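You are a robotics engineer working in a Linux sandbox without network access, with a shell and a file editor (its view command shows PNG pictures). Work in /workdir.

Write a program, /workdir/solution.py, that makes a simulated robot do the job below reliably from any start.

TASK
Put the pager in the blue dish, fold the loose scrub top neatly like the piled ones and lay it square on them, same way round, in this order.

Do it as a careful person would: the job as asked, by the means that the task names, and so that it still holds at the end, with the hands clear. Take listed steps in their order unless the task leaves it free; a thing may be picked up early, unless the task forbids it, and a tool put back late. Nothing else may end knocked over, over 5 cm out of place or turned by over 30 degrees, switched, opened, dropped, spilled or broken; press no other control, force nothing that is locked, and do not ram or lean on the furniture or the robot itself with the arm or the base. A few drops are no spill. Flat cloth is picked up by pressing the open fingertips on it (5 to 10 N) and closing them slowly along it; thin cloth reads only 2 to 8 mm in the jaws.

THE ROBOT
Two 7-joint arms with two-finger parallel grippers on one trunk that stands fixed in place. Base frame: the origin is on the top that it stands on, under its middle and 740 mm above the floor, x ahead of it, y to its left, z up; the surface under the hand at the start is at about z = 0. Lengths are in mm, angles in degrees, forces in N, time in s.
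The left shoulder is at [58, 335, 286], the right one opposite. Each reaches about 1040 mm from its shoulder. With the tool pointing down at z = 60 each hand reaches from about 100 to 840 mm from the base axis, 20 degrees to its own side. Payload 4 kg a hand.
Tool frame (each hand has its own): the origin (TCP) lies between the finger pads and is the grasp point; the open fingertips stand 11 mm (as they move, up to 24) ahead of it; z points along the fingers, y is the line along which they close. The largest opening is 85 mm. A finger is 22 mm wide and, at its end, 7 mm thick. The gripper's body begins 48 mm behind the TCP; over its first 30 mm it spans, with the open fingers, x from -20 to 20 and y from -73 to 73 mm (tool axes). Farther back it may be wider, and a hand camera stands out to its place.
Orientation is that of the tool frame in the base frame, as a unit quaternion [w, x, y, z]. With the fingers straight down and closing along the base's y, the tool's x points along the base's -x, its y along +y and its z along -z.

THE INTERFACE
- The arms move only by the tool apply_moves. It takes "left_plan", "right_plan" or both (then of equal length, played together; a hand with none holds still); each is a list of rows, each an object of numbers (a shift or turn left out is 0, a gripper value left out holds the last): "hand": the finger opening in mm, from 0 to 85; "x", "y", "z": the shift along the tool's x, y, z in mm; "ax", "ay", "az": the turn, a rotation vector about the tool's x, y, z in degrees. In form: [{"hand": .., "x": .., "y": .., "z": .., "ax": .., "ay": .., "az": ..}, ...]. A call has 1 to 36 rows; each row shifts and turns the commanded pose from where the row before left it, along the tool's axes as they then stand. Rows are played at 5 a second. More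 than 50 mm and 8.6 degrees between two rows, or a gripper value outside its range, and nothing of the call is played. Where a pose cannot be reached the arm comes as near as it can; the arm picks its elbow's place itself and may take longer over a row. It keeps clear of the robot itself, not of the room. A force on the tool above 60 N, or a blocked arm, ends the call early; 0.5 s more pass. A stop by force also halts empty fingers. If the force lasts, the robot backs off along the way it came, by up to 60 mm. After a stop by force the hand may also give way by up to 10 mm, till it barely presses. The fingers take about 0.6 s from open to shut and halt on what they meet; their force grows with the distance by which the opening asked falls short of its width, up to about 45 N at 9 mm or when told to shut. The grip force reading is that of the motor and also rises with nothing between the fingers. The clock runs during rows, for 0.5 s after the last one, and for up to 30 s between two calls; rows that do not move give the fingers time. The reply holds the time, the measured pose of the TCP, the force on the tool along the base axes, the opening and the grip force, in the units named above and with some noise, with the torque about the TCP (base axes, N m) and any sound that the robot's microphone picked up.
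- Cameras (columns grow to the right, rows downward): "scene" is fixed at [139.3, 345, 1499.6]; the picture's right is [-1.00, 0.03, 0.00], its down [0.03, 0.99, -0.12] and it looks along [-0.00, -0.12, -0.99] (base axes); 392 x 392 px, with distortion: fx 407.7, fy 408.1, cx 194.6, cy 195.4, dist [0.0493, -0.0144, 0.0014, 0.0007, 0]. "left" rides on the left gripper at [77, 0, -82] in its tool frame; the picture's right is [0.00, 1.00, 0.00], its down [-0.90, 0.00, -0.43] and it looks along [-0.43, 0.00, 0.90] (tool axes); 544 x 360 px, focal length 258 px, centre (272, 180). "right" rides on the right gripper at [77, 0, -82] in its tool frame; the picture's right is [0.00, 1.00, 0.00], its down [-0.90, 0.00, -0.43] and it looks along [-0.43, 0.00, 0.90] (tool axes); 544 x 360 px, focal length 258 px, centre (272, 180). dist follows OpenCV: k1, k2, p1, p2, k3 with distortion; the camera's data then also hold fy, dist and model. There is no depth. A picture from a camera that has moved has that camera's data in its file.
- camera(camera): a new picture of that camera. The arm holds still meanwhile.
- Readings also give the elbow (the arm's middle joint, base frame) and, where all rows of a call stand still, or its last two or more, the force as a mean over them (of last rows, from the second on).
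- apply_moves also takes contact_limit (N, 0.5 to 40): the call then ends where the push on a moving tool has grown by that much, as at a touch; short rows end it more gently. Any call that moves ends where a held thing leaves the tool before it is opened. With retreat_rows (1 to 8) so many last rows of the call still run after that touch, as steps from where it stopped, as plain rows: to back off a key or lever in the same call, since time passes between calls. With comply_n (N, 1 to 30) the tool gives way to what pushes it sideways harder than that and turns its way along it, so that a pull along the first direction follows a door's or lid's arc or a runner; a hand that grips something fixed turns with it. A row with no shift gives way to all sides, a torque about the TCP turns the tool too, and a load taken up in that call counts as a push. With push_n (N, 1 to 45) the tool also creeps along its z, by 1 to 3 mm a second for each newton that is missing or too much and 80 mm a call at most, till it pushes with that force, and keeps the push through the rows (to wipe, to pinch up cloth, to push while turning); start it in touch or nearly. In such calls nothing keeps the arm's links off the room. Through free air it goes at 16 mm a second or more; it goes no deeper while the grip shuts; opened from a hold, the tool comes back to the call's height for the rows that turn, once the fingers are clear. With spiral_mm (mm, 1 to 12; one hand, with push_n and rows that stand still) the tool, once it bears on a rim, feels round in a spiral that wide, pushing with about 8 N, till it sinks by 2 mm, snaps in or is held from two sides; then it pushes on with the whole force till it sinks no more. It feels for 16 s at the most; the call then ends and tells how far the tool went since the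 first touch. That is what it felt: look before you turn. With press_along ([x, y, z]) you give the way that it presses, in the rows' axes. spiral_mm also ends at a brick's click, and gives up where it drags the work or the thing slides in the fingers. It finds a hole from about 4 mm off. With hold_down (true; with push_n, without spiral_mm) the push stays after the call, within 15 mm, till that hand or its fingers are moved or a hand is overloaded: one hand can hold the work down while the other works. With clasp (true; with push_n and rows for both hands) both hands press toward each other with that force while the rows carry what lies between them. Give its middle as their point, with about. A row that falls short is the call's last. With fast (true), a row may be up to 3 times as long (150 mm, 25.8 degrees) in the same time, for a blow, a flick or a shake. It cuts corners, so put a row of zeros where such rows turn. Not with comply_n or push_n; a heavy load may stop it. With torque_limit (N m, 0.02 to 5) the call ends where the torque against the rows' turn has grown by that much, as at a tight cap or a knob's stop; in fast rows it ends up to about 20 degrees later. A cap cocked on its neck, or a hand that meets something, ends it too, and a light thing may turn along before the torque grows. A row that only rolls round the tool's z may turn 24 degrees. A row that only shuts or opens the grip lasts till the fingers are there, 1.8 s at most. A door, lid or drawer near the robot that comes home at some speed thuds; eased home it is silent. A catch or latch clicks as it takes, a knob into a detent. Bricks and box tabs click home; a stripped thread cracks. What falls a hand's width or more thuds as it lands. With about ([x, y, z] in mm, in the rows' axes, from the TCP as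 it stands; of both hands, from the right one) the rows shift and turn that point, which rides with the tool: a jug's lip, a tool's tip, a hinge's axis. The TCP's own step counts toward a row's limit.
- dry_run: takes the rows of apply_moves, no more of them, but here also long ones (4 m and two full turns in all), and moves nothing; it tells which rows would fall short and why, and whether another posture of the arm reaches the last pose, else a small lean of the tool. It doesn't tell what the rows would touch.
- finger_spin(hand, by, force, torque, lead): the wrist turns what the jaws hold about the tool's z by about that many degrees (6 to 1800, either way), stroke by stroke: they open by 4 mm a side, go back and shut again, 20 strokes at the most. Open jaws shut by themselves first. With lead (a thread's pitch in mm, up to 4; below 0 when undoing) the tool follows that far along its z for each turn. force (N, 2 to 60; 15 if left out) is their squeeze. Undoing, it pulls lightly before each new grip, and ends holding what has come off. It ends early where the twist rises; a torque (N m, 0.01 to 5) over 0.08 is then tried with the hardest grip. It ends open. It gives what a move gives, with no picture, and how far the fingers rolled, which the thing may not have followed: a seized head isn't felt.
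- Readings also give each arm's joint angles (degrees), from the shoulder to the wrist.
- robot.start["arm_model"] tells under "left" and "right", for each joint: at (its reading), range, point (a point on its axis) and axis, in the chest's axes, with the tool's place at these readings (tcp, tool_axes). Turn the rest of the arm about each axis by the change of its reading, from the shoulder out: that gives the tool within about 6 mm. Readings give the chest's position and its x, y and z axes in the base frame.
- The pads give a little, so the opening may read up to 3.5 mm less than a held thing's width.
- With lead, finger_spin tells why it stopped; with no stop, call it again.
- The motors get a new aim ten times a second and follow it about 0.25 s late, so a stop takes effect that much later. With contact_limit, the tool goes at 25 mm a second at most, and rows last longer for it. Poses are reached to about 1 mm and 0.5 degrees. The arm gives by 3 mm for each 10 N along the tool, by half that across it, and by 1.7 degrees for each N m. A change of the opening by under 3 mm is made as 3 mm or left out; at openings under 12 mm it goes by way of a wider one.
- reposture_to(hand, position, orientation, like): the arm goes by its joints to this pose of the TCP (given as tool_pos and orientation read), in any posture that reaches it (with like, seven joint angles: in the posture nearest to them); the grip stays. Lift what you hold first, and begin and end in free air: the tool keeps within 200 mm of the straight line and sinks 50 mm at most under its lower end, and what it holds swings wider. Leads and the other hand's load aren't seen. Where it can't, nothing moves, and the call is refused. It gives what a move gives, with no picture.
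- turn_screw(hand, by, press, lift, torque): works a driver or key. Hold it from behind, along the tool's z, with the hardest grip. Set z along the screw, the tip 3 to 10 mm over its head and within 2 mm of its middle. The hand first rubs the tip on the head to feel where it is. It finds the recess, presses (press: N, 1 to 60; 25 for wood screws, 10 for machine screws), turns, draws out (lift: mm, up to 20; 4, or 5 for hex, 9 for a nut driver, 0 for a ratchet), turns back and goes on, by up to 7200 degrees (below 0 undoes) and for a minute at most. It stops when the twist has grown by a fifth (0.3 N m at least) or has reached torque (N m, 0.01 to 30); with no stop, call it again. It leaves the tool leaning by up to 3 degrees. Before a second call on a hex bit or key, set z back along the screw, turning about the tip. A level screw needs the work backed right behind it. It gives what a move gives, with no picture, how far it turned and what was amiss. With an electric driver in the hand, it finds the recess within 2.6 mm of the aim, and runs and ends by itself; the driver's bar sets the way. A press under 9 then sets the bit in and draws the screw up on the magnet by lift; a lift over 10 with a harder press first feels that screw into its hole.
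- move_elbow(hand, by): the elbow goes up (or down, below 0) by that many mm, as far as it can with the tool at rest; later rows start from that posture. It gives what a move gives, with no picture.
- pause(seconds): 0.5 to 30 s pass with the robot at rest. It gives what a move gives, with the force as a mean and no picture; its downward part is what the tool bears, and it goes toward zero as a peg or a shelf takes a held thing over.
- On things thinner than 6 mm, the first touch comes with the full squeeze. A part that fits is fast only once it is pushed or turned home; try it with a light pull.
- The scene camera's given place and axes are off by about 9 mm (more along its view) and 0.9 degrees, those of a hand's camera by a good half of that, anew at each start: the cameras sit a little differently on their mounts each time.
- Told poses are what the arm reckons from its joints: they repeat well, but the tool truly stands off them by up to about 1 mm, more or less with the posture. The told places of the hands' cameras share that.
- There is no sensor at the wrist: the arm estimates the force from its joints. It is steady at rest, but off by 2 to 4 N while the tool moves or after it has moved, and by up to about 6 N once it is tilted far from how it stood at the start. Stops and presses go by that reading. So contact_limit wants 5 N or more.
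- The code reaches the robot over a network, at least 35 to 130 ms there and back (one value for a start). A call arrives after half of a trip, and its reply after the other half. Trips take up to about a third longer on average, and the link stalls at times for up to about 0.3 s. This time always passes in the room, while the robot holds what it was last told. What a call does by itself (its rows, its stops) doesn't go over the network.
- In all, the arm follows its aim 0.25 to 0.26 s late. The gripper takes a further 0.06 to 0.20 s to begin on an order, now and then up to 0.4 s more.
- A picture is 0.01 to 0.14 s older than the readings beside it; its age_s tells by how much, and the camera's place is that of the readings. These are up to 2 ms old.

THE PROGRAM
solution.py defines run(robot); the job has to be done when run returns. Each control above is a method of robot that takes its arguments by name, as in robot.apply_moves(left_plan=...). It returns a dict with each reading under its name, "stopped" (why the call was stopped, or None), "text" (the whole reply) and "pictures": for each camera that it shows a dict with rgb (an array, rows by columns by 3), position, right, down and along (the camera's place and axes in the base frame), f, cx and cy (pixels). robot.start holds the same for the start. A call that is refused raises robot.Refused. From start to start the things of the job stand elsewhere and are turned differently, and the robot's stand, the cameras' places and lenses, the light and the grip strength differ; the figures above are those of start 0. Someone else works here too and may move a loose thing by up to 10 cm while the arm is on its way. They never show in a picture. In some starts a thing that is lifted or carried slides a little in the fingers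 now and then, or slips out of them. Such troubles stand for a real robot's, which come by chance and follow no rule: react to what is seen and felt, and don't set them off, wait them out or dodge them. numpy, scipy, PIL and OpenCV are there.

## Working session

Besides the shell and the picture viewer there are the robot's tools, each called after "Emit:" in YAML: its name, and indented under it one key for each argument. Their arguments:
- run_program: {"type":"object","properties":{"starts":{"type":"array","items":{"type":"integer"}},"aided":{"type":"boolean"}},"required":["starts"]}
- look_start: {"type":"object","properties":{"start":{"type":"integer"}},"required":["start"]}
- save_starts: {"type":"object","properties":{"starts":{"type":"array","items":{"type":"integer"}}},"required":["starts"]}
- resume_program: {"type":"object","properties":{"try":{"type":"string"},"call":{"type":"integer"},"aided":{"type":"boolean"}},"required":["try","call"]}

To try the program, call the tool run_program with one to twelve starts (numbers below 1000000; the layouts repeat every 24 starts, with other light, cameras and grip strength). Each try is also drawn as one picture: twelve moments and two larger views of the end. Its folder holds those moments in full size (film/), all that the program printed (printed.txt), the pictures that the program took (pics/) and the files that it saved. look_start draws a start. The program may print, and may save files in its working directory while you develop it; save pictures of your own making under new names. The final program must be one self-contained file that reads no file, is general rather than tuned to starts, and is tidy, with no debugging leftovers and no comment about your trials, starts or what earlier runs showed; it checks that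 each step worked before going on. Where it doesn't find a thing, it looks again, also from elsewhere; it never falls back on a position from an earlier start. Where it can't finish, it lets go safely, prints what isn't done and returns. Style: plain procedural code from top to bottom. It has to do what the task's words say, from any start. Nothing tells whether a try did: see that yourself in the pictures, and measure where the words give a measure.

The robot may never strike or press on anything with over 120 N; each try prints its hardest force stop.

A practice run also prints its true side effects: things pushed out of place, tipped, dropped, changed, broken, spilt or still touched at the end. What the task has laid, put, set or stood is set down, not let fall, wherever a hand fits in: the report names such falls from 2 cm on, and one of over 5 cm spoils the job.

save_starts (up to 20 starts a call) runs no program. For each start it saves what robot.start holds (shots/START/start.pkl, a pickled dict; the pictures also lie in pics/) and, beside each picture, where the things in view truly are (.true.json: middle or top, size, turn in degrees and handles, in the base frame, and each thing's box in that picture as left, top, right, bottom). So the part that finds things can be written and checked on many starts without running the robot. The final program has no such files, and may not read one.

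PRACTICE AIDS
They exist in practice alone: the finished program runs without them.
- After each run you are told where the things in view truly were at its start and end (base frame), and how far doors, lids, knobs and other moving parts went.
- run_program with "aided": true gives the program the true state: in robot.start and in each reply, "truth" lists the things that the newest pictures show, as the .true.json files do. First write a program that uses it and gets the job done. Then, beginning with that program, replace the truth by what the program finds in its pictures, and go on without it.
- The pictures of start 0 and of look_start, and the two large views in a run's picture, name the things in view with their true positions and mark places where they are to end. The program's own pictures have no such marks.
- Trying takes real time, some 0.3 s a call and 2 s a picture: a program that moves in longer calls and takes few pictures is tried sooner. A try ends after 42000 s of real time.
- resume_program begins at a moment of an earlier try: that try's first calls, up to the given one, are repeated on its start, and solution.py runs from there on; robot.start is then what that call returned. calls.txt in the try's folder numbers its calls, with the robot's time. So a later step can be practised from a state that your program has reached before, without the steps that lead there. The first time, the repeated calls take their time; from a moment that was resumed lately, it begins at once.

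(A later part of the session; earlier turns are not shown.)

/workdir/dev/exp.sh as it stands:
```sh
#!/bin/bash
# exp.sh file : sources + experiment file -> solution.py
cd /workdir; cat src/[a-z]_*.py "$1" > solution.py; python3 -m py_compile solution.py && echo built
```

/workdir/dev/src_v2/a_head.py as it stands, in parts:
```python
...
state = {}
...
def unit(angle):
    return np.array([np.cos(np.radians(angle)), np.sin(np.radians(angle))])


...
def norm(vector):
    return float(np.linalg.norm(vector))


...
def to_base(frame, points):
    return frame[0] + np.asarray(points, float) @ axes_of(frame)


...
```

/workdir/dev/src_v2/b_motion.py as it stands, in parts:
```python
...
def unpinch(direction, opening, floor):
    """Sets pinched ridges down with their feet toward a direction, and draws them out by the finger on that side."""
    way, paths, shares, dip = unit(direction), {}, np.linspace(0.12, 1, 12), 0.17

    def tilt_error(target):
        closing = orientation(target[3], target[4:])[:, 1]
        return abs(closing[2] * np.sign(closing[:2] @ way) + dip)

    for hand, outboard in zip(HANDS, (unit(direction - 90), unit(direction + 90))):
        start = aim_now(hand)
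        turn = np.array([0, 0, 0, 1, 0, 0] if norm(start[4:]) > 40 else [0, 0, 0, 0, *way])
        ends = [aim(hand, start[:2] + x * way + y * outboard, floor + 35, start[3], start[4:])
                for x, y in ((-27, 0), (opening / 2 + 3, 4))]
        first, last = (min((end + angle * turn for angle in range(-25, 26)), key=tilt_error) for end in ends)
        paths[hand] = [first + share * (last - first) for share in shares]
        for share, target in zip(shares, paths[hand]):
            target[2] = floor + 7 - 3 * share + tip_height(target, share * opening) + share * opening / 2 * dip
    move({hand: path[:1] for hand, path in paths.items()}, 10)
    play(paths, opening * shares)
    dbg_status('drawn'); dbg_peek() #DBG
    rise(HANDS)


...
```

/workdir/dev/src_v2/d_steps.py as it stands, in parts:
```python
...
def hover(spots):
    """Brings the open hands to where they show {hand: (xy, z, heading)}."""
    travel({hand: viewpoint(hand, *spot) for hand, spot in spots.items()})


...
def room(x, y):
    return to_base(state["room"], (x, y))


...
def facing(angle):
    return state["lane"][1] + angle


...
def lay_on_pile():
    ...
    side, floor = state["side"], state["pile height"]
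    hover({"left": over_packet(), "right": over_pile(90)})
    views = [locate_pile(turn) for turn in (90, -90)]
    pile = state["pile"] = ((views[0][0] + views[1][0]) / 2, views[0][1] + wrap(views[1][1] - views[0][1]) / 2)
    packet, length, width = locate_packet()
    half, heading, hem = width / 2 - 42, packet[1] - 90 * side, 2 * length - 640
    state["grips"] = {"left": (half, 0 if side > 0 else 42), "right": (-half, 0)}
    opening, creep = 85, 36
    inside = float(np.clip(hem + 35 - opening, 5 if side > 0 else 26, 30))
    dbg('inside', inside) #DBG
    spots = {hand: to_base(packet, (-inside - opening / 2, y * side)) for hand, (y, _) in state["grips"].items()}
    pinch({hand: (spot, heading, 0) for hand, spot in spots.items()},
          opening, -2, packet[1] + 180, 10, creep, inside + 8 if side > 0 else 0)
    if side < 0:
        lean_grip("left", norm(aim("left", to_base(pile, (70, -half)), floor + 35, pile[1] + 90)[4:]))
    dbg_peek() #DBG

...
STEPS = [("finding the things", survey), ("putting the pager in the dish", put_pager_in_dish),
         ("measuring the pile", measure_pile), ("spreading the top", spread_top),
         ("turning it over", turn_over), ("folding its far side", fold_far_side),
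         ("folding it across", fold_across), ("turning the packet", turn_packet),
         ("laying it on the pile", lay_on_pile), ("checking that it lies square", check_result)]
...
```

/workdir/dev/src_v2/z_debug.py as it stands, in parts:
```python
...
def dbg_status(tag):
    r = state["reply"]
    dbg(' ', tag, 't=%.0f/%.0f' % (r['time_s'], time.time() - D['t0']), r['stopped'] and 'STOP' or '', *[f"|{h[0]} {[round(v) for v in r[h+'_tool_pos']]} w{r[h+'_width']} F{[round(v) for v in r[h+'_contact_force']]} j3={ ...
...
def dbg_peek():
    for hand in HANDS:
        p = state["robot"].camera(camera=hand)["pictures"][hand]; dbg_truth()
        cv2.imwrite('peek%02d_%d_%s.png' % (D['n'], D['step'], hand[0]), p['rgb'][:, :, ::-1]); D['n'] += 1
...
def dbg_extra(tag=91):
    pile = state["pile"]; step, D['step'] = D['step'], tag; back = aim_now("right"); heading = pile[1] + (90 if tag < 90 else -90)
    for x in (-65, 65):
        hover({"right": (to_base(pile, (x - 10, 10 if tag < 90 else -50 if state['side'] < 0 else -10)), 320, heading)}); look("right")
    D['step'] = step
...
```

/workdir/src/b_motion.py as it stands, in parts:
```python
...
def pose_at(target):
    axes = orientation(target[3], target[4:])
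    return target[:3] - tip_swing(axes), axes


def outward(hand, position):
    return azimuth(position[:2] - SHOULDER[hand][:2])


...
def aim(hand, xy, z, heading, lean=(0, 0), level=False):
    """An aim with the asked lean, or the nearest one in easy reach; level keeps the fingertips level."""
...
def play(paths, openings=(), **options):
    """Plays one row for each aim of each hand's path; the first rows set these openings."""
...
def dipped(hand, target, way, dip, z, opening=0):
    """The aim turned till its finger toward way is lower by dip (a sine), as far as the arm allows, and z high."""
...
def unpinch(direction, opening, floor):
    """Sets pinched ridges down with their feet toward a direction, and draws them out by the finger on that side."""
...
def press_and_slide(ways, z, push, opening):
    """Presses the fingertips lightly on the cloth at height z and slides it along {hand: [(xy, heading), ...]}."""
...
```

```bash
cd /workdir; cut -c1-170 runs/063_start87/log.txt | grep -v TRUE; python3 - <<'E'
import cv2,glob,numpy as np
f=sorted(glob.glob('runs/063_start87/peek*_l.png'))
ims=[cv2.convertScaleAbs(cv2.imread(x),alpha=1.3) for x in f]
print(len(ims))
cv2.imwrite('dev/t.png',np.vstack([np.hstack(ims[:3]),np.hstack(ims[3:6])]))
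E
```

```text
== 9 x calls 0 t=247/2942
   CORNERS ((-177 154 64) (-178 -131 79) (55 -143 71) (54 147 74)) neck (73 22) H ((39 59) (48 -48)) 0.23
   SHORT left 9.3 0.9 [ 614. -469.  129.  -26.   34.  -46.] (56.2 74.1 1.2 38.6 8.3 10.6 -37.8)
   SHORT right 10.2 0.8 [ 793. -574.  125.  -31.    8.  -11.] (-11.5 69.7 21.3 24 -13.2 76.3 -11.7)
  landing t=249/3001  |l [604, -453, 111] w9.6 F[0, -2, -1] j3=1 |r [789, -569, 114] w9.9 F[-2, 1, 3] j3=21
   CORNERS ((-177 154 64) (-178 -131 79) (67 -140 90) (54 144 90)) neck (65 20) H ((34 55) (37 -47)) 0.23
  landing t=251/3058  |l [606, -452, 103] w9.6 F[-1, -1, 0] j3=1 |r [792, -567, 109] w9.9 F[-2, 0, 2] j3=21
   CORNERS ((-177 155 63) (-178 -131 79) (65 -140 84) (52 145 85)) neck (67 22) H ((31 58) (37 -47)) 0.23
  landing t=253/3105  |l [613, -441, 97] w9.6 F[-3, -3, 3] j3=-1 |r [800, -557, 101] w9.9 F[-3, -3, 9] j3=20
   CORNERS ((-178 155 63) (-179 -131 79) (49 -140 79) (39 148 79)) neck (59 24) H ((19 60) (25 -47)) 0.22
   SHORT left 7.9 0.6 [ 625. -449.   95.  -65.   35.  -47.] (53.1 74.5 -3.6 43 26.7 4.6 -13)
   SHORT right 9 0.6 [ 805. -555.   90.  -31.   16.    2.] (-16.8 66.4 12.8 35.1 -20.9 65.1 -4.2)
  landing t=254/3167  |l [614, -439, 93] w9.6 F[-3, -4, 8] j3=-4 |r [800, -559, 97] w9.9 F[-8, -4, 16] j3=13
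   CORNERS ((-178 155 62) (-179 -130 79) (32 -142 70) (37 148 72)) neck (55 25) H ((18 62) (28 -49)) 0.22
   SHORT left 12.1 1.4 [ 587. -506.   94.  -65.   36.  -48.] (60.5 80 5.4 33.7 23.7 8 -18.9)
   SHORT right 12.5 1.1 [ 773. -615.   82.  -31.   16.    2.] (-22.3 66.7 10.4 38.6 -21.8 62.8 3.1)
  drawn t=258/3259  |l [581, -485, 74] w86.1 F[0, 0, 2] j3=5 |r [772, -607, 75] w84.7 F[-1, 3, 10] j3=10
   CORNERS ((-172 155 62) (-172 -131 78) (107 -139 51) (104 148 74)) neck (114 13) H ((67 57) (66 -49)) 0.26
   SHORT right 9.3 0.5 [ 778. -606.  156.  -30.   16.    3.] (-22.9 63.8 11 31.3 -20.7 73 0.4)
6
```

View /workdir/dev/t.png

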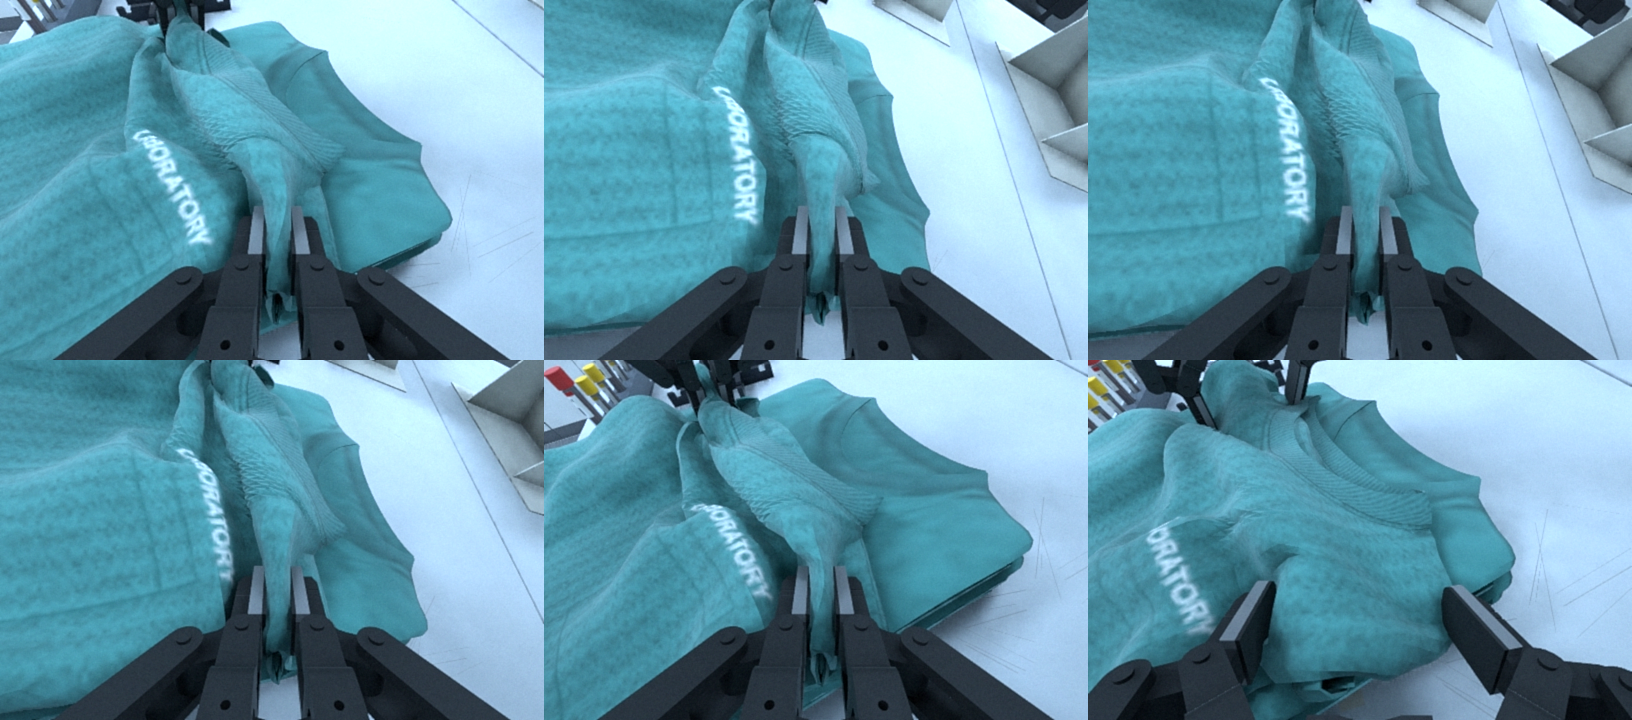

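```bash
cd /workdir; cat > dev/x_rel5.py <<'E'
RESUME = ('062_start87', 9)
def staged(paths, openings, cuts, **o):
    global pose_of
    real = pose_of
    for a, b in zip(cuts[:-1], cuts[1:]):
        if a:
            first = [True] * 2
            def fake(hand, a=a):
                return pose_at(paths[hand][a - 1])
            pose_of = fake
        dc = globals()['dbg_call']; globals()['dbg_call'] = lambda *x: 0
        play({h: p[a:b] for h, p in paths.items()}, openings[a:b], **o)
        globals()['dbg_call'] = dc
        pose_of = real
        dbg_status('stage %d' % b); dbg_peek()
def x_step():
    pile, floor, half, opening = state["pile"], state["pile height"], 103, 85
    way, shares, draws = unit(pile[1]), np.linspace(0.12, 1, 12), {}
    dbg_status('begin')
    for h, (y, lean) in state['grips'].items():
        fold = (to_base(pile, (-5 - 179, 0)), pile[1] + 180); xy = to_base(fold, (8 - 247, y))
        start = aim(h, xy, 24 + floor + 50, fold[1] - 90, lean * unit(outward(h, xy)))
        outboard = unit(pile[1] + (-90 if h == 'left' else 90))
        first, last = (aim(h, start[:2] + x * way + y * outboard, floor + 35, start[3], start[4:]) for x, y in ((-27, 0), (opening / 2 + 3, 4)))
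        draws[h] = [dipped(h, first + s * (last - first), way, 0.17, floor + 7 - 3 * s, s * opening) for s in shares]
    staged(draws, opening * shares, [0, 1, 3, 5, 7, 9, 12])
STEPS[9] = ("x", x_step)
E
dev/exp.sh dev/x_rel5.py; cat > dev/peeks.py <<'E'
import cv2,glob,numpy as np,sys
run=sys.argv[1]; hands=sys.argv[2] if len(sys.argv)>2 else 'l'; rows=[]
for h in hands:
    ims=[cv2.convertScaleAbs(cv2.imread(x),alpha=1.3)[100:,90:454] for x in sorted(glob.glob(f'/workdir/runs/{run}/peek*_{h}.png'))][-6:]
    rows.append(np.hstack(ims))
cv2.imwrite('/workdir/dev/t.png',np.vstack(rows))
E
```

```text
built
```

Emit:
resume_program:
  try: "062_start87"
  call: 102
  aided: true

```text
start 87: the program ran to its end; ended at 258 s after 18 calls; force stops 0; side effects: st top is still touched; picture: runs/064_start87/film.png
truly, at the start (base frame, mm): pager middle [455.0, -462.0, 10.0], turned -171.0 degrees; dish top [127.0, 195.0, 4.0], turned 138.0 degrees; teal scrub top middle [319.0, -69.0, 7.0], its own corners (two of the hem, then the upper outer ends) [[405.0, 202.0, 2.0], [573.0, -264.0, 2.0], [578.0, -245.0, 5.0], [242.0, -59.0, 9.0]], the middle of its top edge [412.0, 102.0, 6.0], 49% lying open; blue dish middle [127.0, 195.0, 13.0], turned 138.0 degrees; folded teal scrub top middle [725.0, -490.0, 49.0], turned 149.0 degrees; folded teal scrub top middle [715.0, -492.0, 29.0], turned 150.0 degrees
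truly, at the end (base frame, mm): teal scrub top middle [741.0, -473.0, 73.0], its own corners (two of the hem, then the upper outer ends) [[725.0, -587.0, 77.0], [638.0, -533.0, 76.0], [733.0, -548.0, 65.0], [808.0, -511.0, 77.0]], the middle of its top edge [659.0, -612.0, 61.0], 28% lying open; folded teal scrub top middle [725.0, -491.0, 49.0], turned 149.0 degrees; folded teal scrub top middle [719.0, -503.0, 9.0], turned 147.0 degrees; folded teal scrub top middle [715.0, -492.0, 29.0], turned 150.0 degrees; rotor cross middle [999.0, -727.0, 23.0], turned 135.0 degrees; long red sample tube middle [1020.0, -529.0, 59.0], turned 135.0 degrees; short yellow sample tube middle [1047.0, -555.0, 46.0], turned 135.0 degrees; short yellow sample tube middle [1074.0, -582.0, 46.0], turned 135.0 degrees; long red sample tube middle [1100.0, -609.0, 59.0], turned 135.0 degrees; short yellow sample tube middle [1127.0, -636.0, 46.0], turned 135.0 degrees; short yellow sample tube middle [1154.0, -663.0, 46.0], turned 135.0 degrees
The pager is in the dish and the folded top lies on the pile.
```

```bash
cd /workdir; cut -c1-150 runs/064_start87/log.txt | grep -v -E "TRUE|CORN"; python3 dev/peeks.py 064_start87 lr
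```

```text
== 9 x calls 0 t=247/50
  begin t=247/50  |l [604, -456, 95] w9.6 F[-3, -3, 6] j3=-3 |r [788, -575, 99] w9.9 F[-5, 1, 12] j3=13
  stage 1 t=249/91  |l [604, -454, 91] w12.5 F[-2, -3, 8] j3=-4 |r [787, -575, 93] w13.6 F[-4, -2, 15] j3=12
  stage 3 t=250/145  |l [601, -459, 88] w24.9 F[-1, 1, 6] j3=-2 |r [785, -578, 90] w24.9 F[0, 4, 11] j3=12
  stage 5 t=252/199  |l [595, -467, 85] w35.1 F[-1, 2, 5] j3=2 |r [779, -589, 87] w36.0 F[0, 4, 7] j3=12
  stage 7 t=254/240  |l [589, -476, 83] w51.9 F[1, 1, 3] j3=4 |r [773, -598, 84] w52.8 F[1, 3, 7] j3=11
  stage 9 t=256/322  |l [581, -487, 82] w65.2 F[0, -1, 3] j3=7 |r [767, -609, 80] w66.4 F[-1, 3, 5] j3=11
  stage 12 t=258/363  |l [570, -500, 76] w86.1 F[1, 1, 0] j3=13 |r [758, -625, 76] w85.3 F[-2, 3, 6] j3=11
```

View /workdir/dev/t.png

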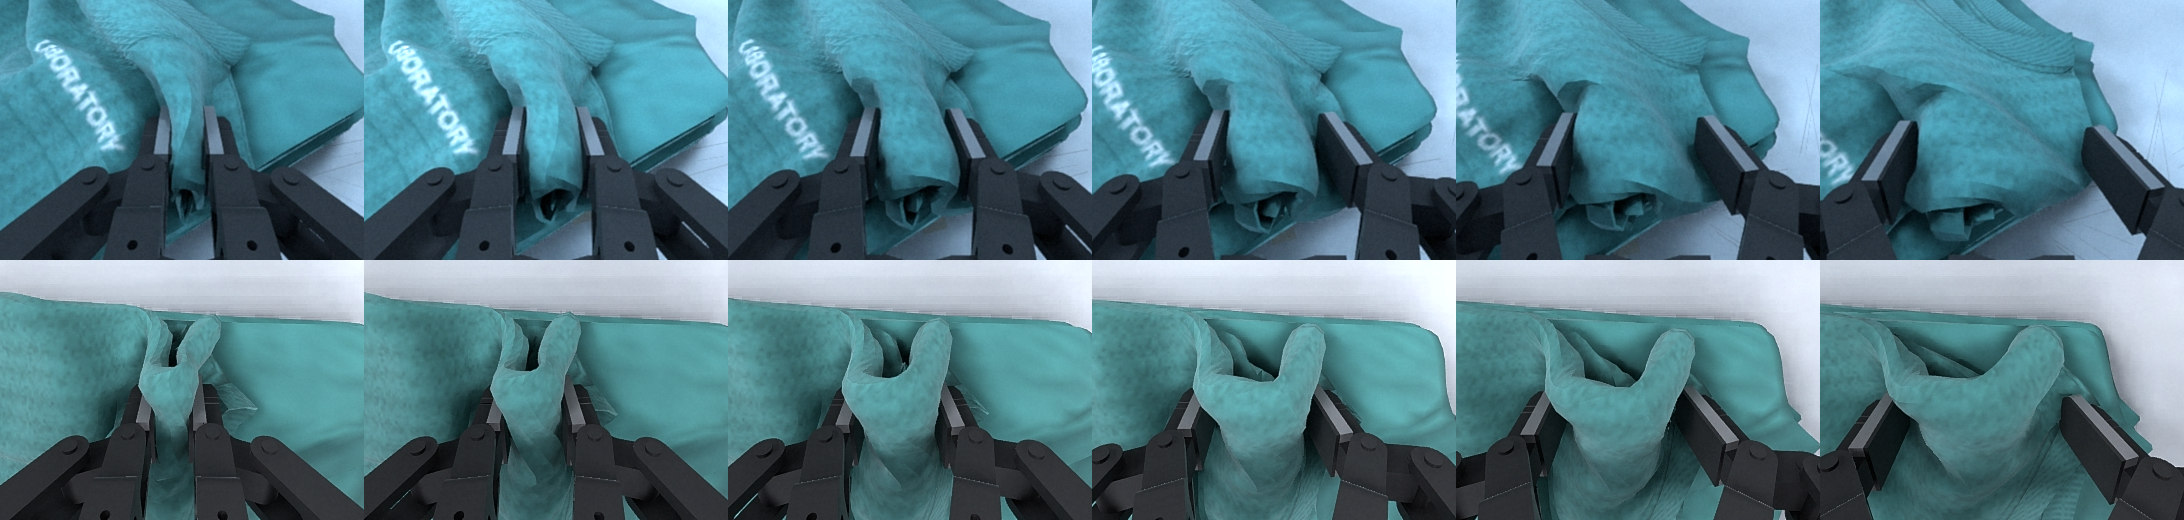

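```bash
cd /workdir; cp dev/src_v2/b_motion.py src/b_motion.py; python3 - <<'E'
p='src/b_motion.py'; s=open(p).read()
s=s.replace("way, paths, shares, dip = unit(direction), {}, np.linspace(0.12, 1, 12), 0.17","way, paths, shares, dip = unit(direction), {}, np.linspace(0.12, 1, 18), 0.17")
s=s.replace("""        turn = np.array([0, 0, 0, 1, 0, 0] if norm(start[4:]) > 40 else [0, 0, 0, 0, *way])
""","""        turn, sink = (np.array([0, 0, 0, 1, 0, 0]), 11) if norm(start[4:]) > 40 else (np.array([0, 0, 0, 0, *way]), 3)
""")
s=s.replace("target[2] = floor + 7 - 3 * share + tip_height","target[2] = floor + 7 - sink * share ** 0.5 + tip_height")
open(p,'w').write(s)
E
cat > dev/x_rel6.py <<'E'
RESUME = ('062_start87', 9)
def x_step():
    global aim_now, move
    pile, floor, half, opening = state["pile"], state["pile height"], 103, 85
    S = {}
    for h, (y, lean) in state['grips'].items():
        fold = (to_base(pile, (-5 - 179, 0)), pile[1] + 180); xy = to_base(fold, (8 - 247, y))
        S[h] = aim(h, xy, 24 + floor + 50, fold[1] - 90, lean * unit(outward(h, xy)))
    real_aim, real_move = aim_now, move
    def fake_move(*a, **k):
        global aim_now, move
        aim_now, move = real_aim, real_move
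    aim_now, move = (lambda h: S[h]), fake_move
    unpinch(pile[1], opening, floor)
    hover({"left": (room(-200, 400), 300, facing(0))})
    dbg_extra(81)
    for y in (-half - 10, half + 10):
        stroke = [(to_base(pile, (x, y)), pile[1] + 90) for x in range(104, 150, 5)]
        press_and_slide({"right": stroke}, floor + 7, 5, 0)
    dbg_extra(91)
STEPS[9] = ("x", x_step)
E
dev/exp.sh dev/x_rel6.py
```

```text
built
```

Emit:
resume_program:
  try: "062_start87"
  call: 102
  aided: true

```text
start 87: the program ran to its end; ended at 285 s after 21 calls; force stops 0; side effects: none; picture: runs/065_start87/film.png
truly, at the start (base frame, mm): pager middle [455.0, -462.0, 10.0], turned -171.0 degrees; dish top [127.0, 195.0, 4.0], turned 138.0 degrees; teal scrub top middle [319.0, -69.0, 7.0], its own corners (two of the hem, then the upper outer ends) [[405.0, 202.0, 2.0], [573.0, -264.0, 2.0], [578.0, -245.0, 5.0], [242.0, -59.0, 9.0]], the middle of its top edge [412.0, 102.0, 6.0], 49% lying open; blue dish middle [127.0, 195.0, 13.0], turned 138.0 degrees; folded teal scrub top middle [725.0, -490.0, 49.0], turned 149.0 degrees; folded teal scrub top middle [715.0, -492.0, 29.0], turned 150.0 degrees
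truly, at the end (base frame, mm): pager middle [127.0, 194.0, 14.0], turned 138.0 degrees; dish top [127.0, 195.0, 4.0], turned 138.0 degrees; teal scrub top middle [739.0, -480.0, 73.0], its own corners (two of the hem, then the upper outer ends) [[726.0, -596.0, 72.0], [640.0, -537.0, 81.0], [730.0, -560.0, 65.0], [803.0, -518.0, 76.0]], the middle of its top edge [663.0, -610.0, 61.0], 28% lying open; folded teal scrub top middle [725.0, -491.0, 49.0], turned 149.0 degrees; folded teal scrub top middle [715.0, -492.0, 29.0], turned 150.0 degrees; folded teal scrub top middle [719.0, -503.0, 9.0], turned 147.0 degrees; blue dish middle [127.0, 195.0, 13.0], turned 138.0 degrees; long red sample tube middle [1020.0, -529.0, 59.0], turned 135.0 degrees
The pager is in the dish and the folded top lies on the pile.
```

```bash
cd /workdir; cut -c1-150 runs/065_start87/log.txt | grep -v -E "TRUE"; python3 dev/hmap.py 065_start87; python3 - <<'E'
import cv2,glob,numpy as np
a=cv2.imread('/workdir/dev/t.png'); p=[cv2.resize(cv2.convertScaleAbs(cv2.imread(x),alpha=1.3),(695,460)) for x in sorted(glob.glob('/workdir/runs/065_start87/peek*.png'))[:2]]
cv2.imwrite('/workdir/dev/t.png',np.hstack([a,np.vstack(p)]))
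E
```

```text
== 9 x calls 0 t=247/49
   SHORT left 9 1.1 [ 579. -519.   86.  -56.   37.  -51.] (63.6 81.4 14 33.4 16.8 4 -29.6)
   SHORT right 8.3 0.8 [ 762. -629.   82.  -31.   16.    2.] (-23.7 66.2 11 39.4 -22.1 63.2 4.3)
  drawn t=251/169  |l [575, -499, 77] w85.5 F[2, 3, 8] j3=14 |r [759, -625, 74] w83.2 F[0, 3, 5] j3=11
   CORNERS ((-174 155 67) (-175 -129 82) (87 -144 59) (123 145 68)) neck (112 18) H ((88 57) (71 -45)) 0.26
   SHORT left 12.9 1.2 [ 586. -513.  168.  -56.   38.  -50.] (61.8 74.8 6.4 34.9 18.2 9.3 -24.2)
  slid t=267/298  |l [364, -10, 299] w84.7 F[0, 0, 1] j3=-5 |r [549, -556, 84] w0.0 F[0, 1, 5] j3=15
  slid t=275/400  |l [364, -10, 299] w84.7 F[0, 0, 1] j3=-5 |r [739, -670, 88] w0.0 F[1, 1, 3] j3=15
065_start87 81 height pct 5/50/95/99 [ 7.5 22.5 37.5 51. ] std 9.8
065_start87 91 height pct 5/50/95/99 [12.  24.  40.5 48. ] std 9.1
```

View /workdir/dev/t.png

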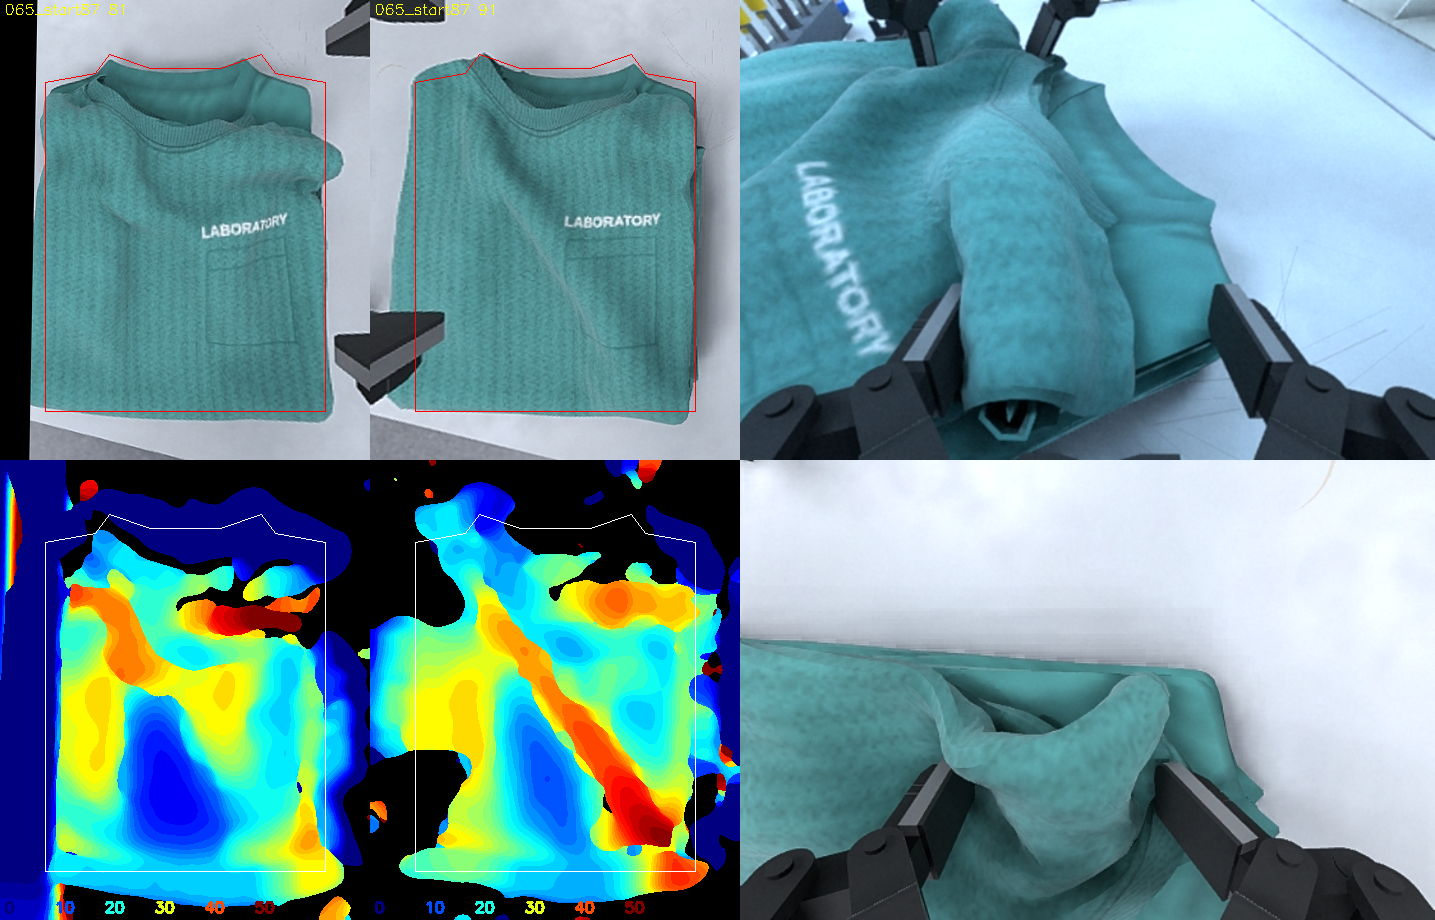

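```bash
cd /workdir; cp dev/src_v2/b_motion.py src/b_motion.py; python3 - <<'E'
p='src/b_motion.py'; s=open(p).read()
s=s.replace("way, paths, shares, dip = unit(direction), {}, np.linspace(0.12, 1, 12), 0.17","way, paths, shares, dip = unit(direction), {}, np.maximum(np.linspace(-0.14, 1, 17), 0.15), 0.17")
open(p,'w').write(s)
p='dev/x_rel6.py'; s=open(p).read()
s=s.replace("for y in (-half - 10, half + 10):","for y, x0 in ((-half - 10, 109), (half + 10, 124)):").replace("range(104, 150, 5)","range(x0, 146, 5)")
open(p,'w').write(s)
E
dev/exp.sh dev/x_rel6.py
cat > dev/hp.sh <<'E'
#!/bin/bash
# hp.sh RUN.. : hmap + the last left-hand peek of each run
cd /workdir; python3 dev/hmap.py "$@"; python3 - "$@" <<'P'
import cv2,glob,numpy as np,sys
a=cv2.imread('/workdir/dev/t.png'); p=[]
for r in sys.argv[1:]:
    f=sorted(glob.glob(f'/workdir/runs/{r}/peek*_l.png'))
    p+=[cv2.resize(cv2.convertScaleAbs(cv2.imread(x),alpha=1.3)[40:,70:474],(580,460)) for x in f[-1:]]
p=(p*2)[:2]
im=np.hstack([a,np.vstack(p)]); cv2.imwrite('/workdir/dev/t.png',cv2.resize(im,None,fx=.8,fy=.8,interpolation=cv2.INTER_AREA))
P
E
chmod +x dev/hp.sh
```

```text
built
```

Emit:
resume_program:
  try: "062_start87"
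  call: 102
  aided: true

```text
start 87: the program ran to its end; ended at 285 s after 21 calls; force stops 0; side effects: none; picture: runs/066_start87/film.png
truly, at the start (base frame, mm): pager middle [455.0, -462.0, 10.0], turned -171.0 degrees; dish top [127.0, 195.0, 4.0], turned 138.0 degrees; teal scrub top middle [319.0, -69.0, 7.0], its own corners (two of the hem, then the upper outer ends) [[405.0, 202.0, 2.0], [573.0, -264.0, 2.0], [578.0, -245.0, 5.0], [242.0, -59.0, 9.0]], the middle of its top edge [412.0, 102.0, 6.0], 49% lying open; blue dish middle [127.0, 195.0, 13.0], turned 138.0 degrees; folded teal scrub top middle [725.0, -490.0, 49.0], turned 149.0 degrees; folded teal scrub top middle [715.0, -492.0, 29.0], turned 150.0 degrees
truly, at the end (base frame, mm): pager middle [127.0, 194.0, 14.0], turned 138.0 degrees; dish top [127.0, 195.0, 4.0], turned 138.0 degrees; teal scrub top middle [739.0, -474.0, 74.0], its own corners (two of the hem, then the upper outer ends) [[727.0, -592.0, 73.0], [643.0, -532.0, 91.0], [732.0, -552.0, 65.0], [806.0, -509.0, 77.0]], the middle of its top edge [671.0, -600.0, 60.0], 27% lying open; folded teal scrub top middle [720.0, -494.0, 49.0], turned 150.0 degrees; folded teal scrub top middle [710.0, -495.0, 29.0], turned 151.0 degrees; folded teal scrub top middle [714.0, -505.0, 9.0], turned 148.0 degrees; blue dish middle [127.0, 195.0, 13.0], turned 138.0 degrees; long red sample tube middle [1020.0, -529.0, 59.0], turned 135.0 degrees
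The pager is in the dish and the folded top lies on the pile.
```

```bash
cd /workdir; cut -c1-150 runs/066_start87/log.txt | grep -E "drawn|slid"; dev/hp.sh 066_start87
```

```text
  drawn t=251/166  |l [572, -499, 78] w85.3 F[1, 1, 3] j3=14 |r [759, -624, 75] w85.3 F[0, 3, 7] j3=11
  slid t=268/284  |l [365, -8, 299] w85.3 F[-1, 0, 1] j3=-5 |r [552, -552, 81] w0.0 F[0, 2, 4] j3=15
  slid t=276/361  |l [365, -8, 299] w85.3 F[-1, 0, 1] j3=-5 |r [743, -667, 87] w0.0 F[0, 3, 4] j3=15
066_start87 81 height pct 5/50/95/99 [ 7.5 24.  40.5 54. ] std 10.4
066_start87 91 height pct 5/50/95/99 [10.5 25.5 39.  52.5] std 9.7
```

View /workdir/dev/t.png

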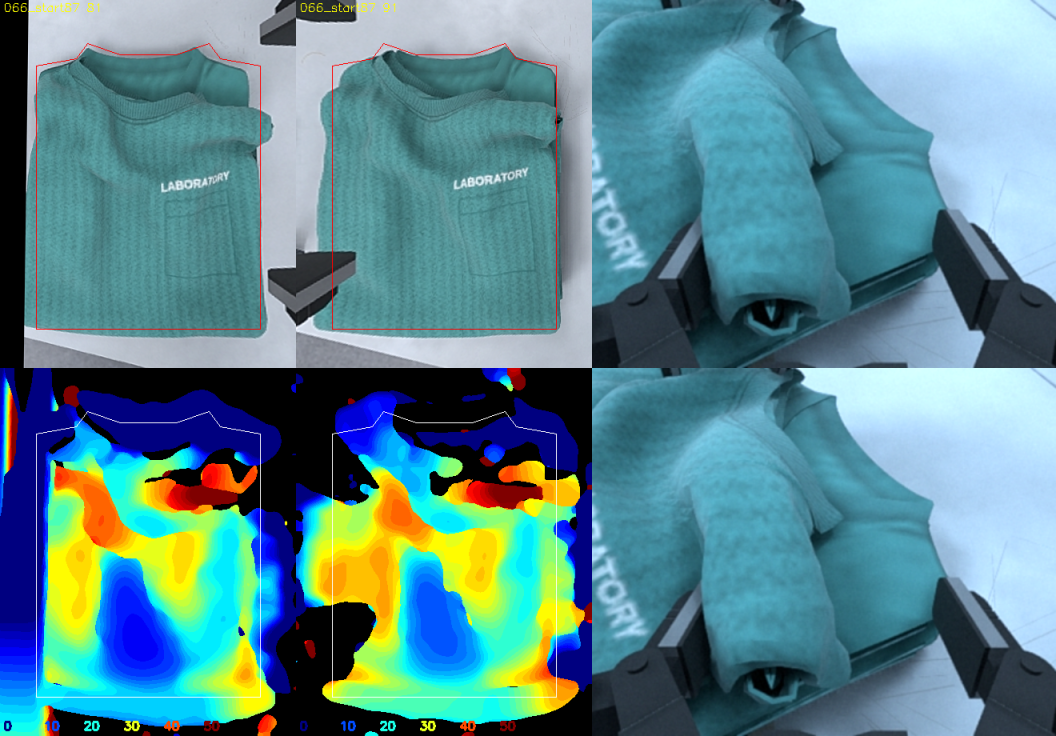

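```bash
cd /workdir; cp dev/src_v2/b_motion.py src/b_motion.py; python3 - <<'E'
p='src/b_motion.py'; s=open(p).read()
s=s.replace("for angle in range(-25, 26)), key=tilt_error)","for angle in range(-50, 51)), key=tilt_error)").replace("np.linspace(0.12, 1, 12), 0.17","np.linspace(0.15, 1, 12), 0.2")
open(p,'w').write(s)
E
diff dev/src_v2/b_motion.py src/b_motion.py; dev/exp.sh dev/x_rel6.py
```

```text
217c217
<     way, paths, shares, dip = unit(direction), {}, np.linspace(0.12, 1, 12), 0.17
---
>     way, paths, shares, dip = unit(direction), {}, np.linspace(0.15, 1, 12), 0.2
228c228
<         first, last = (min((end + angle * turn for angle in range(-25, 26)), key=tilt_error) for end in ends)
---
>         first, last = (min((end + angle * turn for angle in range(-50, 51)), key=tilt_error) for end in ends)
built
```

Emit:
resume_program:
  try: "062_start87"
  call: 102
  aided: true

```text
start 87: the program ran to its end; ended at 282 s after 21 calls; force stops 0; side effects: none; picture: runs/067_start87/film.png
truly, at the start (base frame, mm): pager middle [455.0, -462.0, 10.0], turned -171.0 degrees; dish top [127.0, 195.0, 4.0], turned 138.0 degrees; teal scrub top middle [319.0, -69.0, 7.0], its own corners (two of the hem, then the upper outer ends) [[405.0, 202.0, 2.0], [573.0, -264.0, 2.0], [578.0, -245.0, 5.0], [242.0, -59.0, 9.0]], the middle of its top edge [412.0, 102.0, 6.0], 49% lying open; blue dish middle [127.0, 195.0, 13.0], turned 138.0 degrees; folded teal scrub top middle [725.0, -490.0, 49.0], turned 149.0 degrees; folded teal scrub top middle [715.0, -492.0, 29.0], turned 150.0 degrees
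truly, at the end (base frame, mm): pager middle [127.0, 194.0, 14.0], turned 138.0 degrees; dish top [127.0, 195.0, 4.0], turned 138.0 degrees; teal scrub top middle [740.0, -473.0, 73.0], its own corners (two of the hem, then the upper outer ends) [[726.0, -589.0, 78.0], [639.0, -534.0, 75.0], [732.0, -549.0, 66.0], [808.0, -508.0, 77.0]], the middle of its top edge [654.0, -622.0, 61.0], 29% lying open; folded teal scrub top middle [725.0, -491.0, 49.0], turned 149.0 degrees; folded teal scrub top middle [715.0, -492.0, 29.0], turned 150.0 degrees; folded teal scrub top middle [719.0, -503.0, 9.0], turned 147.0 degrees; blue dish middle [127.0, 195.0, 13.0], turned 138.0 degrees; long red sample tube middle [1020.0, -529.0, 59.0], turned 135.0 degrees
The pager is in the dish and the folded top lies on the pile.
```

```bash
cd /workdir; cut -c1-150 runs/067_start87/log.txt | grep -E "drawn|slid|SHORT"; dev/hp.sh 067_start87
```

```text
   SHORT left 10.1 1.1 [ 579. -519.   95.  -67.   37.  -51.] (63 81.1 10.7 33.6 22 4.8 -21.6)
   SHORT right 7.7 0.6 [ 762. -629.   83.  -31.   17.    4.] (-24.8 66 9.9 39.9 -23.2 63.1 5.6)
  drawn t=250/132  |l [569, -500, 75] w86.1 F[0, 1, 2] j3=11 |r [758, -626, 76] w85.3 F[0, 2, 7] j3=10
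  slid t=264/234  |l [364, -9, 296] w85.3 F[0, 0, 0] j3=-5 |r [553, -551, 85] w0.0 F[0, 1, 5] j3=15
  slid t=272/311  |l [364, -9, 296] w85.3 F[0, 0, 0] j3=-5 |r [743, -667, 87] w0.0 F[-1, 1, 3] j3=15
067_start87 81 height pct 5/50/95/99 [ 6.  21.  37.5 42. ] std 10.1
067_start87 91 height pct 5/50/95/99 [ 4.5 22.5 34.5 36. ] std 9.0
```

View /workdir/dev/t.png

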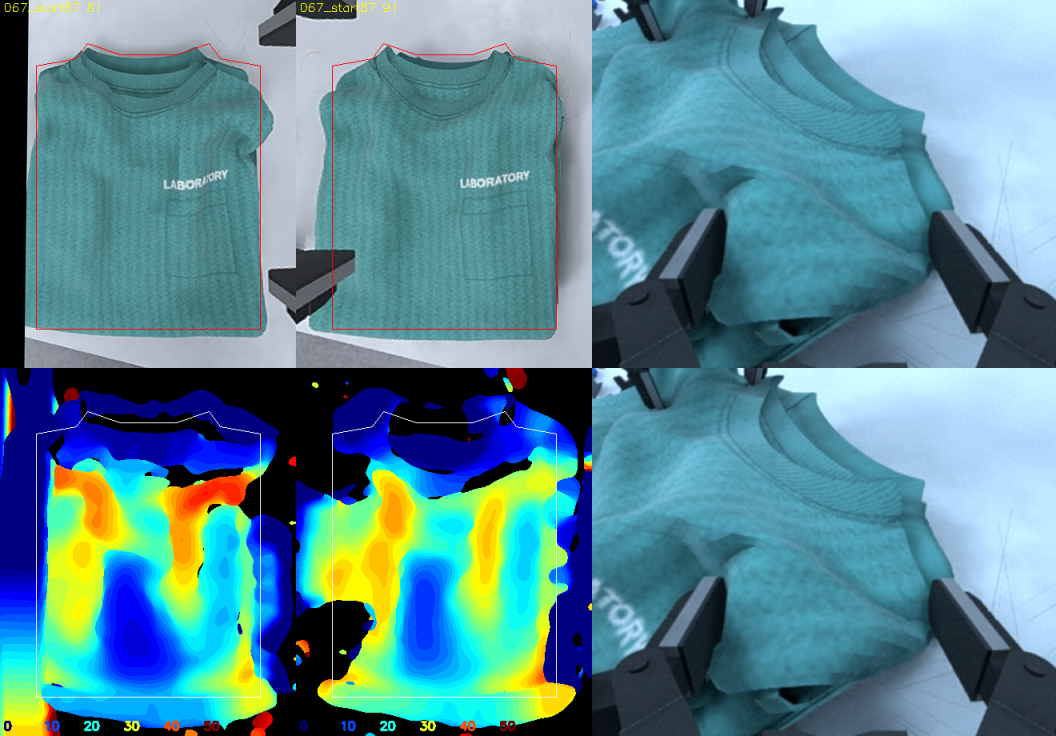

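```bash
cd /workdir; python3 - <<'E'
p='src/d_steps.py'; s=open(p).read()
s=s.replace("""        for y in (-half - 10, half + 10):
            stroke = [(to_base(pile, (x, y)), pile[1] + 90) for x in range(104, 150, 5)]
""","""        for first, y in ((109, -half - 10), (119, half + 10)):
            stroke = [(to_base(pile, (x, y)), pile[1] + 90) for x in range(first, 146, 5)]
""")
s=s.replace("inside = float(np.clip(hem + 35 - opening, 5 if side > 0 else 26, 30))","inside = float(np.clip(hem + 35 - opening, 5, 30)) if side > 0 else 30")
open(p,'w').write(s)
E
diff dev/src_v2/d_steps.py src/d_steps.py; dev/build.sh; python3 dev/mock.py 2>&1 | tail -3 | cut -c1-200; python3 dev/mock.py B 15 2>&1 | tail -12 | cut -c1-200; dev/build.sh final; awk 'length>120' solution.py | wc -l; grep -n -i -E "dbg|debug|open\(|pickle" solution.py; cp solution.py dev/final_v3.py; cp -r src dev/src_v3; cat dev/fin.py
```

```text
483c483
<     inside = float(np.clip(hem + 35 - opening, 5 if side > 0 else 26, 30))
---
>     inside = float(np.clip(hem + 35 - opening, 5, 30)) if side > 0 else 30
507,508c507,508
<         for y in (-half - 10, half + 10):
<             stroke = [(to_base(pile, (x, y)), pile[1] + 90) for x in range(104, 150, 5)]
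---
>         for first, y in ((109, -half - 10), (119, half + 10)):
>             stroke = [(to_base(pile, (x, y)), pile[1] + 90) for x in range(first, 146, 5)]
1314 solution.py
== 9 checking that it lies square calls 96 t=162/8
lettering [-7.2  3.3] -0.0116 overhang [-13.7  -4.7]
The pager is in the dish and the folded top lies on the pile.
      ! left [ 578. -502.   86.] strain 0 lean 64 [ 34. -55.] rel 17
  drawn t=174/7  |l [578, -502, 86] w85.0 F[0, 0, 0] j3=0 |r [760, -625, 84] w85.0 F[0, 0, 0] j3=0
      ! left [ 578. -502.  166.] strain 0 lean 64 [ 34. -55.] rel 13
      ! left [373. -11. 300.] strain 0 lean 59 [-0. -0.] rel 36
  slid t=186/8  |l [373, -11, 300] w85.0 F[0, 0, 0] j3=0 |r [557, -557, 89] w4 F[0, 0, 0] j3=0
  slid t=192/8  |l [373, -11, 300] w85.0 F[0, 0, 0] j3=0 |r [742, -668, 91] w4 F[0, 0, 0] j3=0
== 9 checking that it lies square calls 117 t=193/8
      ! right [ 625. -468.  440.] strain 9 lean 12 [9. 3.] rel 162
lettering [-4.9 -2.7] 0.1388 overhang [-16.9   3.1]
      ! right [ 700. -398.  320.] strain 0 lean 8 [ 4. -0.] rel 160
      ! right [ 654. -511.  320.] strain 0 lean 3 [-0. -0.] rel 165
The pager is in the dish and the folded top lies on the pile.
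1210 solution.py
0
"""fin.py RUN:x,y,yaw .. -> dev/t.png: last picture of a final-build run in the TRUE frame of the pile's top piece.
The camera's error is taken out with the picture of the bare pile from the same viewpoint."""
exec(open('/workdir/dev/off.py').read())
ims=[]
for arg in sys.argv[1:]:
    run,t=arg.split(':'); x,y,yaw=map(float,t.split(','))
    F=sorted(glob.glob(f'/workdir/runs/{run}/pics/*_right.png')); R=[raw(f) for f in F]
    E=[e for e in (mount_error(p,tool_of(p),85.2) for p in R[1:5]) if e is not None]; e=np.median(E,0)
    prep=lambda p: prepare(p,tool_of(p),85.2,e)
    last=R[-1]; d=[norm(p['position']-last['position'])+300*norm(p['right']-last['right']) for p in R[:-1]]
    near=[i for i in range(len(d)) if d[i]<40]
    true=(np.array([x,y]),yaw+90)
    seen=None
    for i in near[::-1]:
        seen=find_pile([prep(R[i])],true[0],420,49)
        if seen is not None: break
    off=to_local(true,seen[0]); 
    if abs(wrap(seen[1]-true[1]))>90: true=(true[0],true[1]+180); off=-off
    frame=(to_base(seen,(-2.5,0)),true[1])          # box middle of the outline
    p=prep(last); z=float(os.environ.get('Z',68)); res=1.0
    X,Y=np.meshgrid(np.arange(230,-230,-res),np.arange(185,-185,-res),indexing='ij')
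    cells=to_base(frame,np.stack([X,Y],-1))
    px=project(p,np.concatenate([cells,np.full(X.shape+(1,),z)],-1)).astype('f4')
    im=cv2.remap(p['rgb'],px[...,0],px[...,1],cv2.INTER_CUBIC).astype('f4'); im=np.clip(im*140/np.median(p['rgb'][...,1][p['cloth']>.5]),0,255).astype('u1')[...,::-1].copy()
    def box(pic,z):
        b=to_local(frame,patches([pic],'cloth',frame[0],400,z,1.0)[0]['border'])
        side=lambda s,a,c:np.median(b[(s*b[:,1]>100)&(b[:,0]>a)&(b[:,0]<c),1])
        return f"x {b[:,0].min():.0f}..{b[:,0].max():.0f} y {b[:,1].min():.0f}..{b[:,1].max():.0f} | fold {np.median(b[(b[:,0]<-140)&(abs(b[:,1])<110),0]):.0f} left {side(1,-160,-100):.0f}/{side(1,60,120):.0f} right {side(-1,-160,-100):.0f}/{side(-1,60,120):.0f} | L {np.ptp(b[:,0]):.0f} W {np.ptp(b[:,1]):.0f}"
    print(run,'seen-true',off,'%.1f'%wrap(seen[1]-true[1])); print('   pile',box(prep(R[i]),49)); print('   end ',box(p,z))
    pts=np.array([[(185-b)/res,(230-a-2.5)/res] for a,b in PILE_OUTLINE]).astype('i4'); cv2.polylines(im,[pts],False,(0,0,255),1)
    cv2.putText(im,run,(4,14),0,.5,(0,255,255),1); ims.append(im)
cv2.imwrite('/workdir/dev/t.png',cv2.resize(np.hstack(ims),None,fx=1.4 if len(ims)<3 else 1,fy=1.4 if len(ims)<3 else 1,interpolation=cv2.INTER_CUBIC))
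```

Emit:
run_program:
  starts: [300,301]

```text
start 300: the program ran to its end; ended at 271 s after 118 calls; force stops 0; side effects: none; picture: runs/068_start300/film.png
truly, at the start (base frame, mm): pager middle [103.0, -17.0, 10.0], turned 86.0 degrees; dish top [224.0, 629.0, 4.0], turned 100.0 degrees; teal scrub top middle [308.0, 284.0, 7.0], its own corners (two of the hem, then the upper outer ends) [[557.0, 420.0, 2.0], [355.0, -33.0, 2.0], [372.0, -22.0, 5.0], [258.0, 345.0, 9.0]], the middle of its top edge [492.0, 343.0, 6.0], 48% lying open; blue dish middle [224.0, 629.0, 13.0], turned 100.0 degrees
truly, at the end (base frame, mm): pager middle [221.0, 629.0, 14.0], turned -79.0 degrees; dish top [223.0, 631.0, 4.0], turned 100.0 degrees; teal scrub top middle [414.0, -327.0, 70.0], its own corners (two of the hem, then the upper outer ends) [[284.0, -387.0, 67.0], [282.0, -262.0, 67.0], [344.0, -373.0, 75.0], [316.0, -436.0, 70.0]], the middle of its top edge [239.0, -315.0, 61.0], 29% lying open; folded teal scrub top middle [394.0, -320.0, 49.0], turned 90.0 degrees; folded teal scrub top middle [385.0, -316.0, 29.0], turned 91.0 degrees; folded teal scrub top middle [378.0, -319.0, 9.0], turned 88.0 degrees; long red sample tube middle [497.0, -545.0, 59.0], turned 90.0 degrees
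The pager is in the dish and the folded top lies on the pile.

start 301: the program ran to its end; ended at 230 s after 95 calls; force stops 0; side effects: none; picture: runs/068_start301/film.png
truly, at the start (base frame, mm): pager middle [205.0, -91.0, 10.0], turned 65.0 degrees; dish top [360.0, 613.0, 4.0], turned 66.0 degrees; teal scrub top middle [327.0, 241.0, 7.0], its own corners (two of the hem, then the upper outer ends) [[579.0, 374.0, 2.0], [370.0, -76.0, 2.0], [387.0, -66.0, 5.0], [279.0, 303.0, 9.0]], the middle of its top edge [513.0, 298.0, 6.0], 49% lying open; blue dish middle [360.0, 613.0, 13.0], turned 66.0 degrees; folded teal scrub top middle [367.0, -321.0, 49.0], turned 87.0 degrees; folded teal scrub top middle [357.0, -313.0, 29.0], turned 88.0 degrees; folded teal scrub top middle [351.0, -316.0, 9.0], turned 86.0 degrees
truly, at the end (base frame, mm): pager middle [360.0, 616.0, 14.0], turned -115.0 degrees; teal scrub top middle [385.0, -325.0, 70.0], its own corners (two of the hem, then the upper outer ends) [[236.0, -387.0, 65.0], [242.0, -258.0, 66.0], [336.0, -359.0, 81.0], [295.0, -441.0, 69.0]], the middle of its top edge [208.0, -317.0, 61.0], 29% lying open; folded teal scrub top middle [367.0, -321.0, 49.0], turned 87.0 degrees; folded teal scrub top middle [357.0, -313.0, 29.0], turned 88.0 degrees; folded teal scrub top middle [351.0, -316.0, 9.0], turned 86.0 degrees
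The pager is in the dish and the folded top lies on the pile.
```

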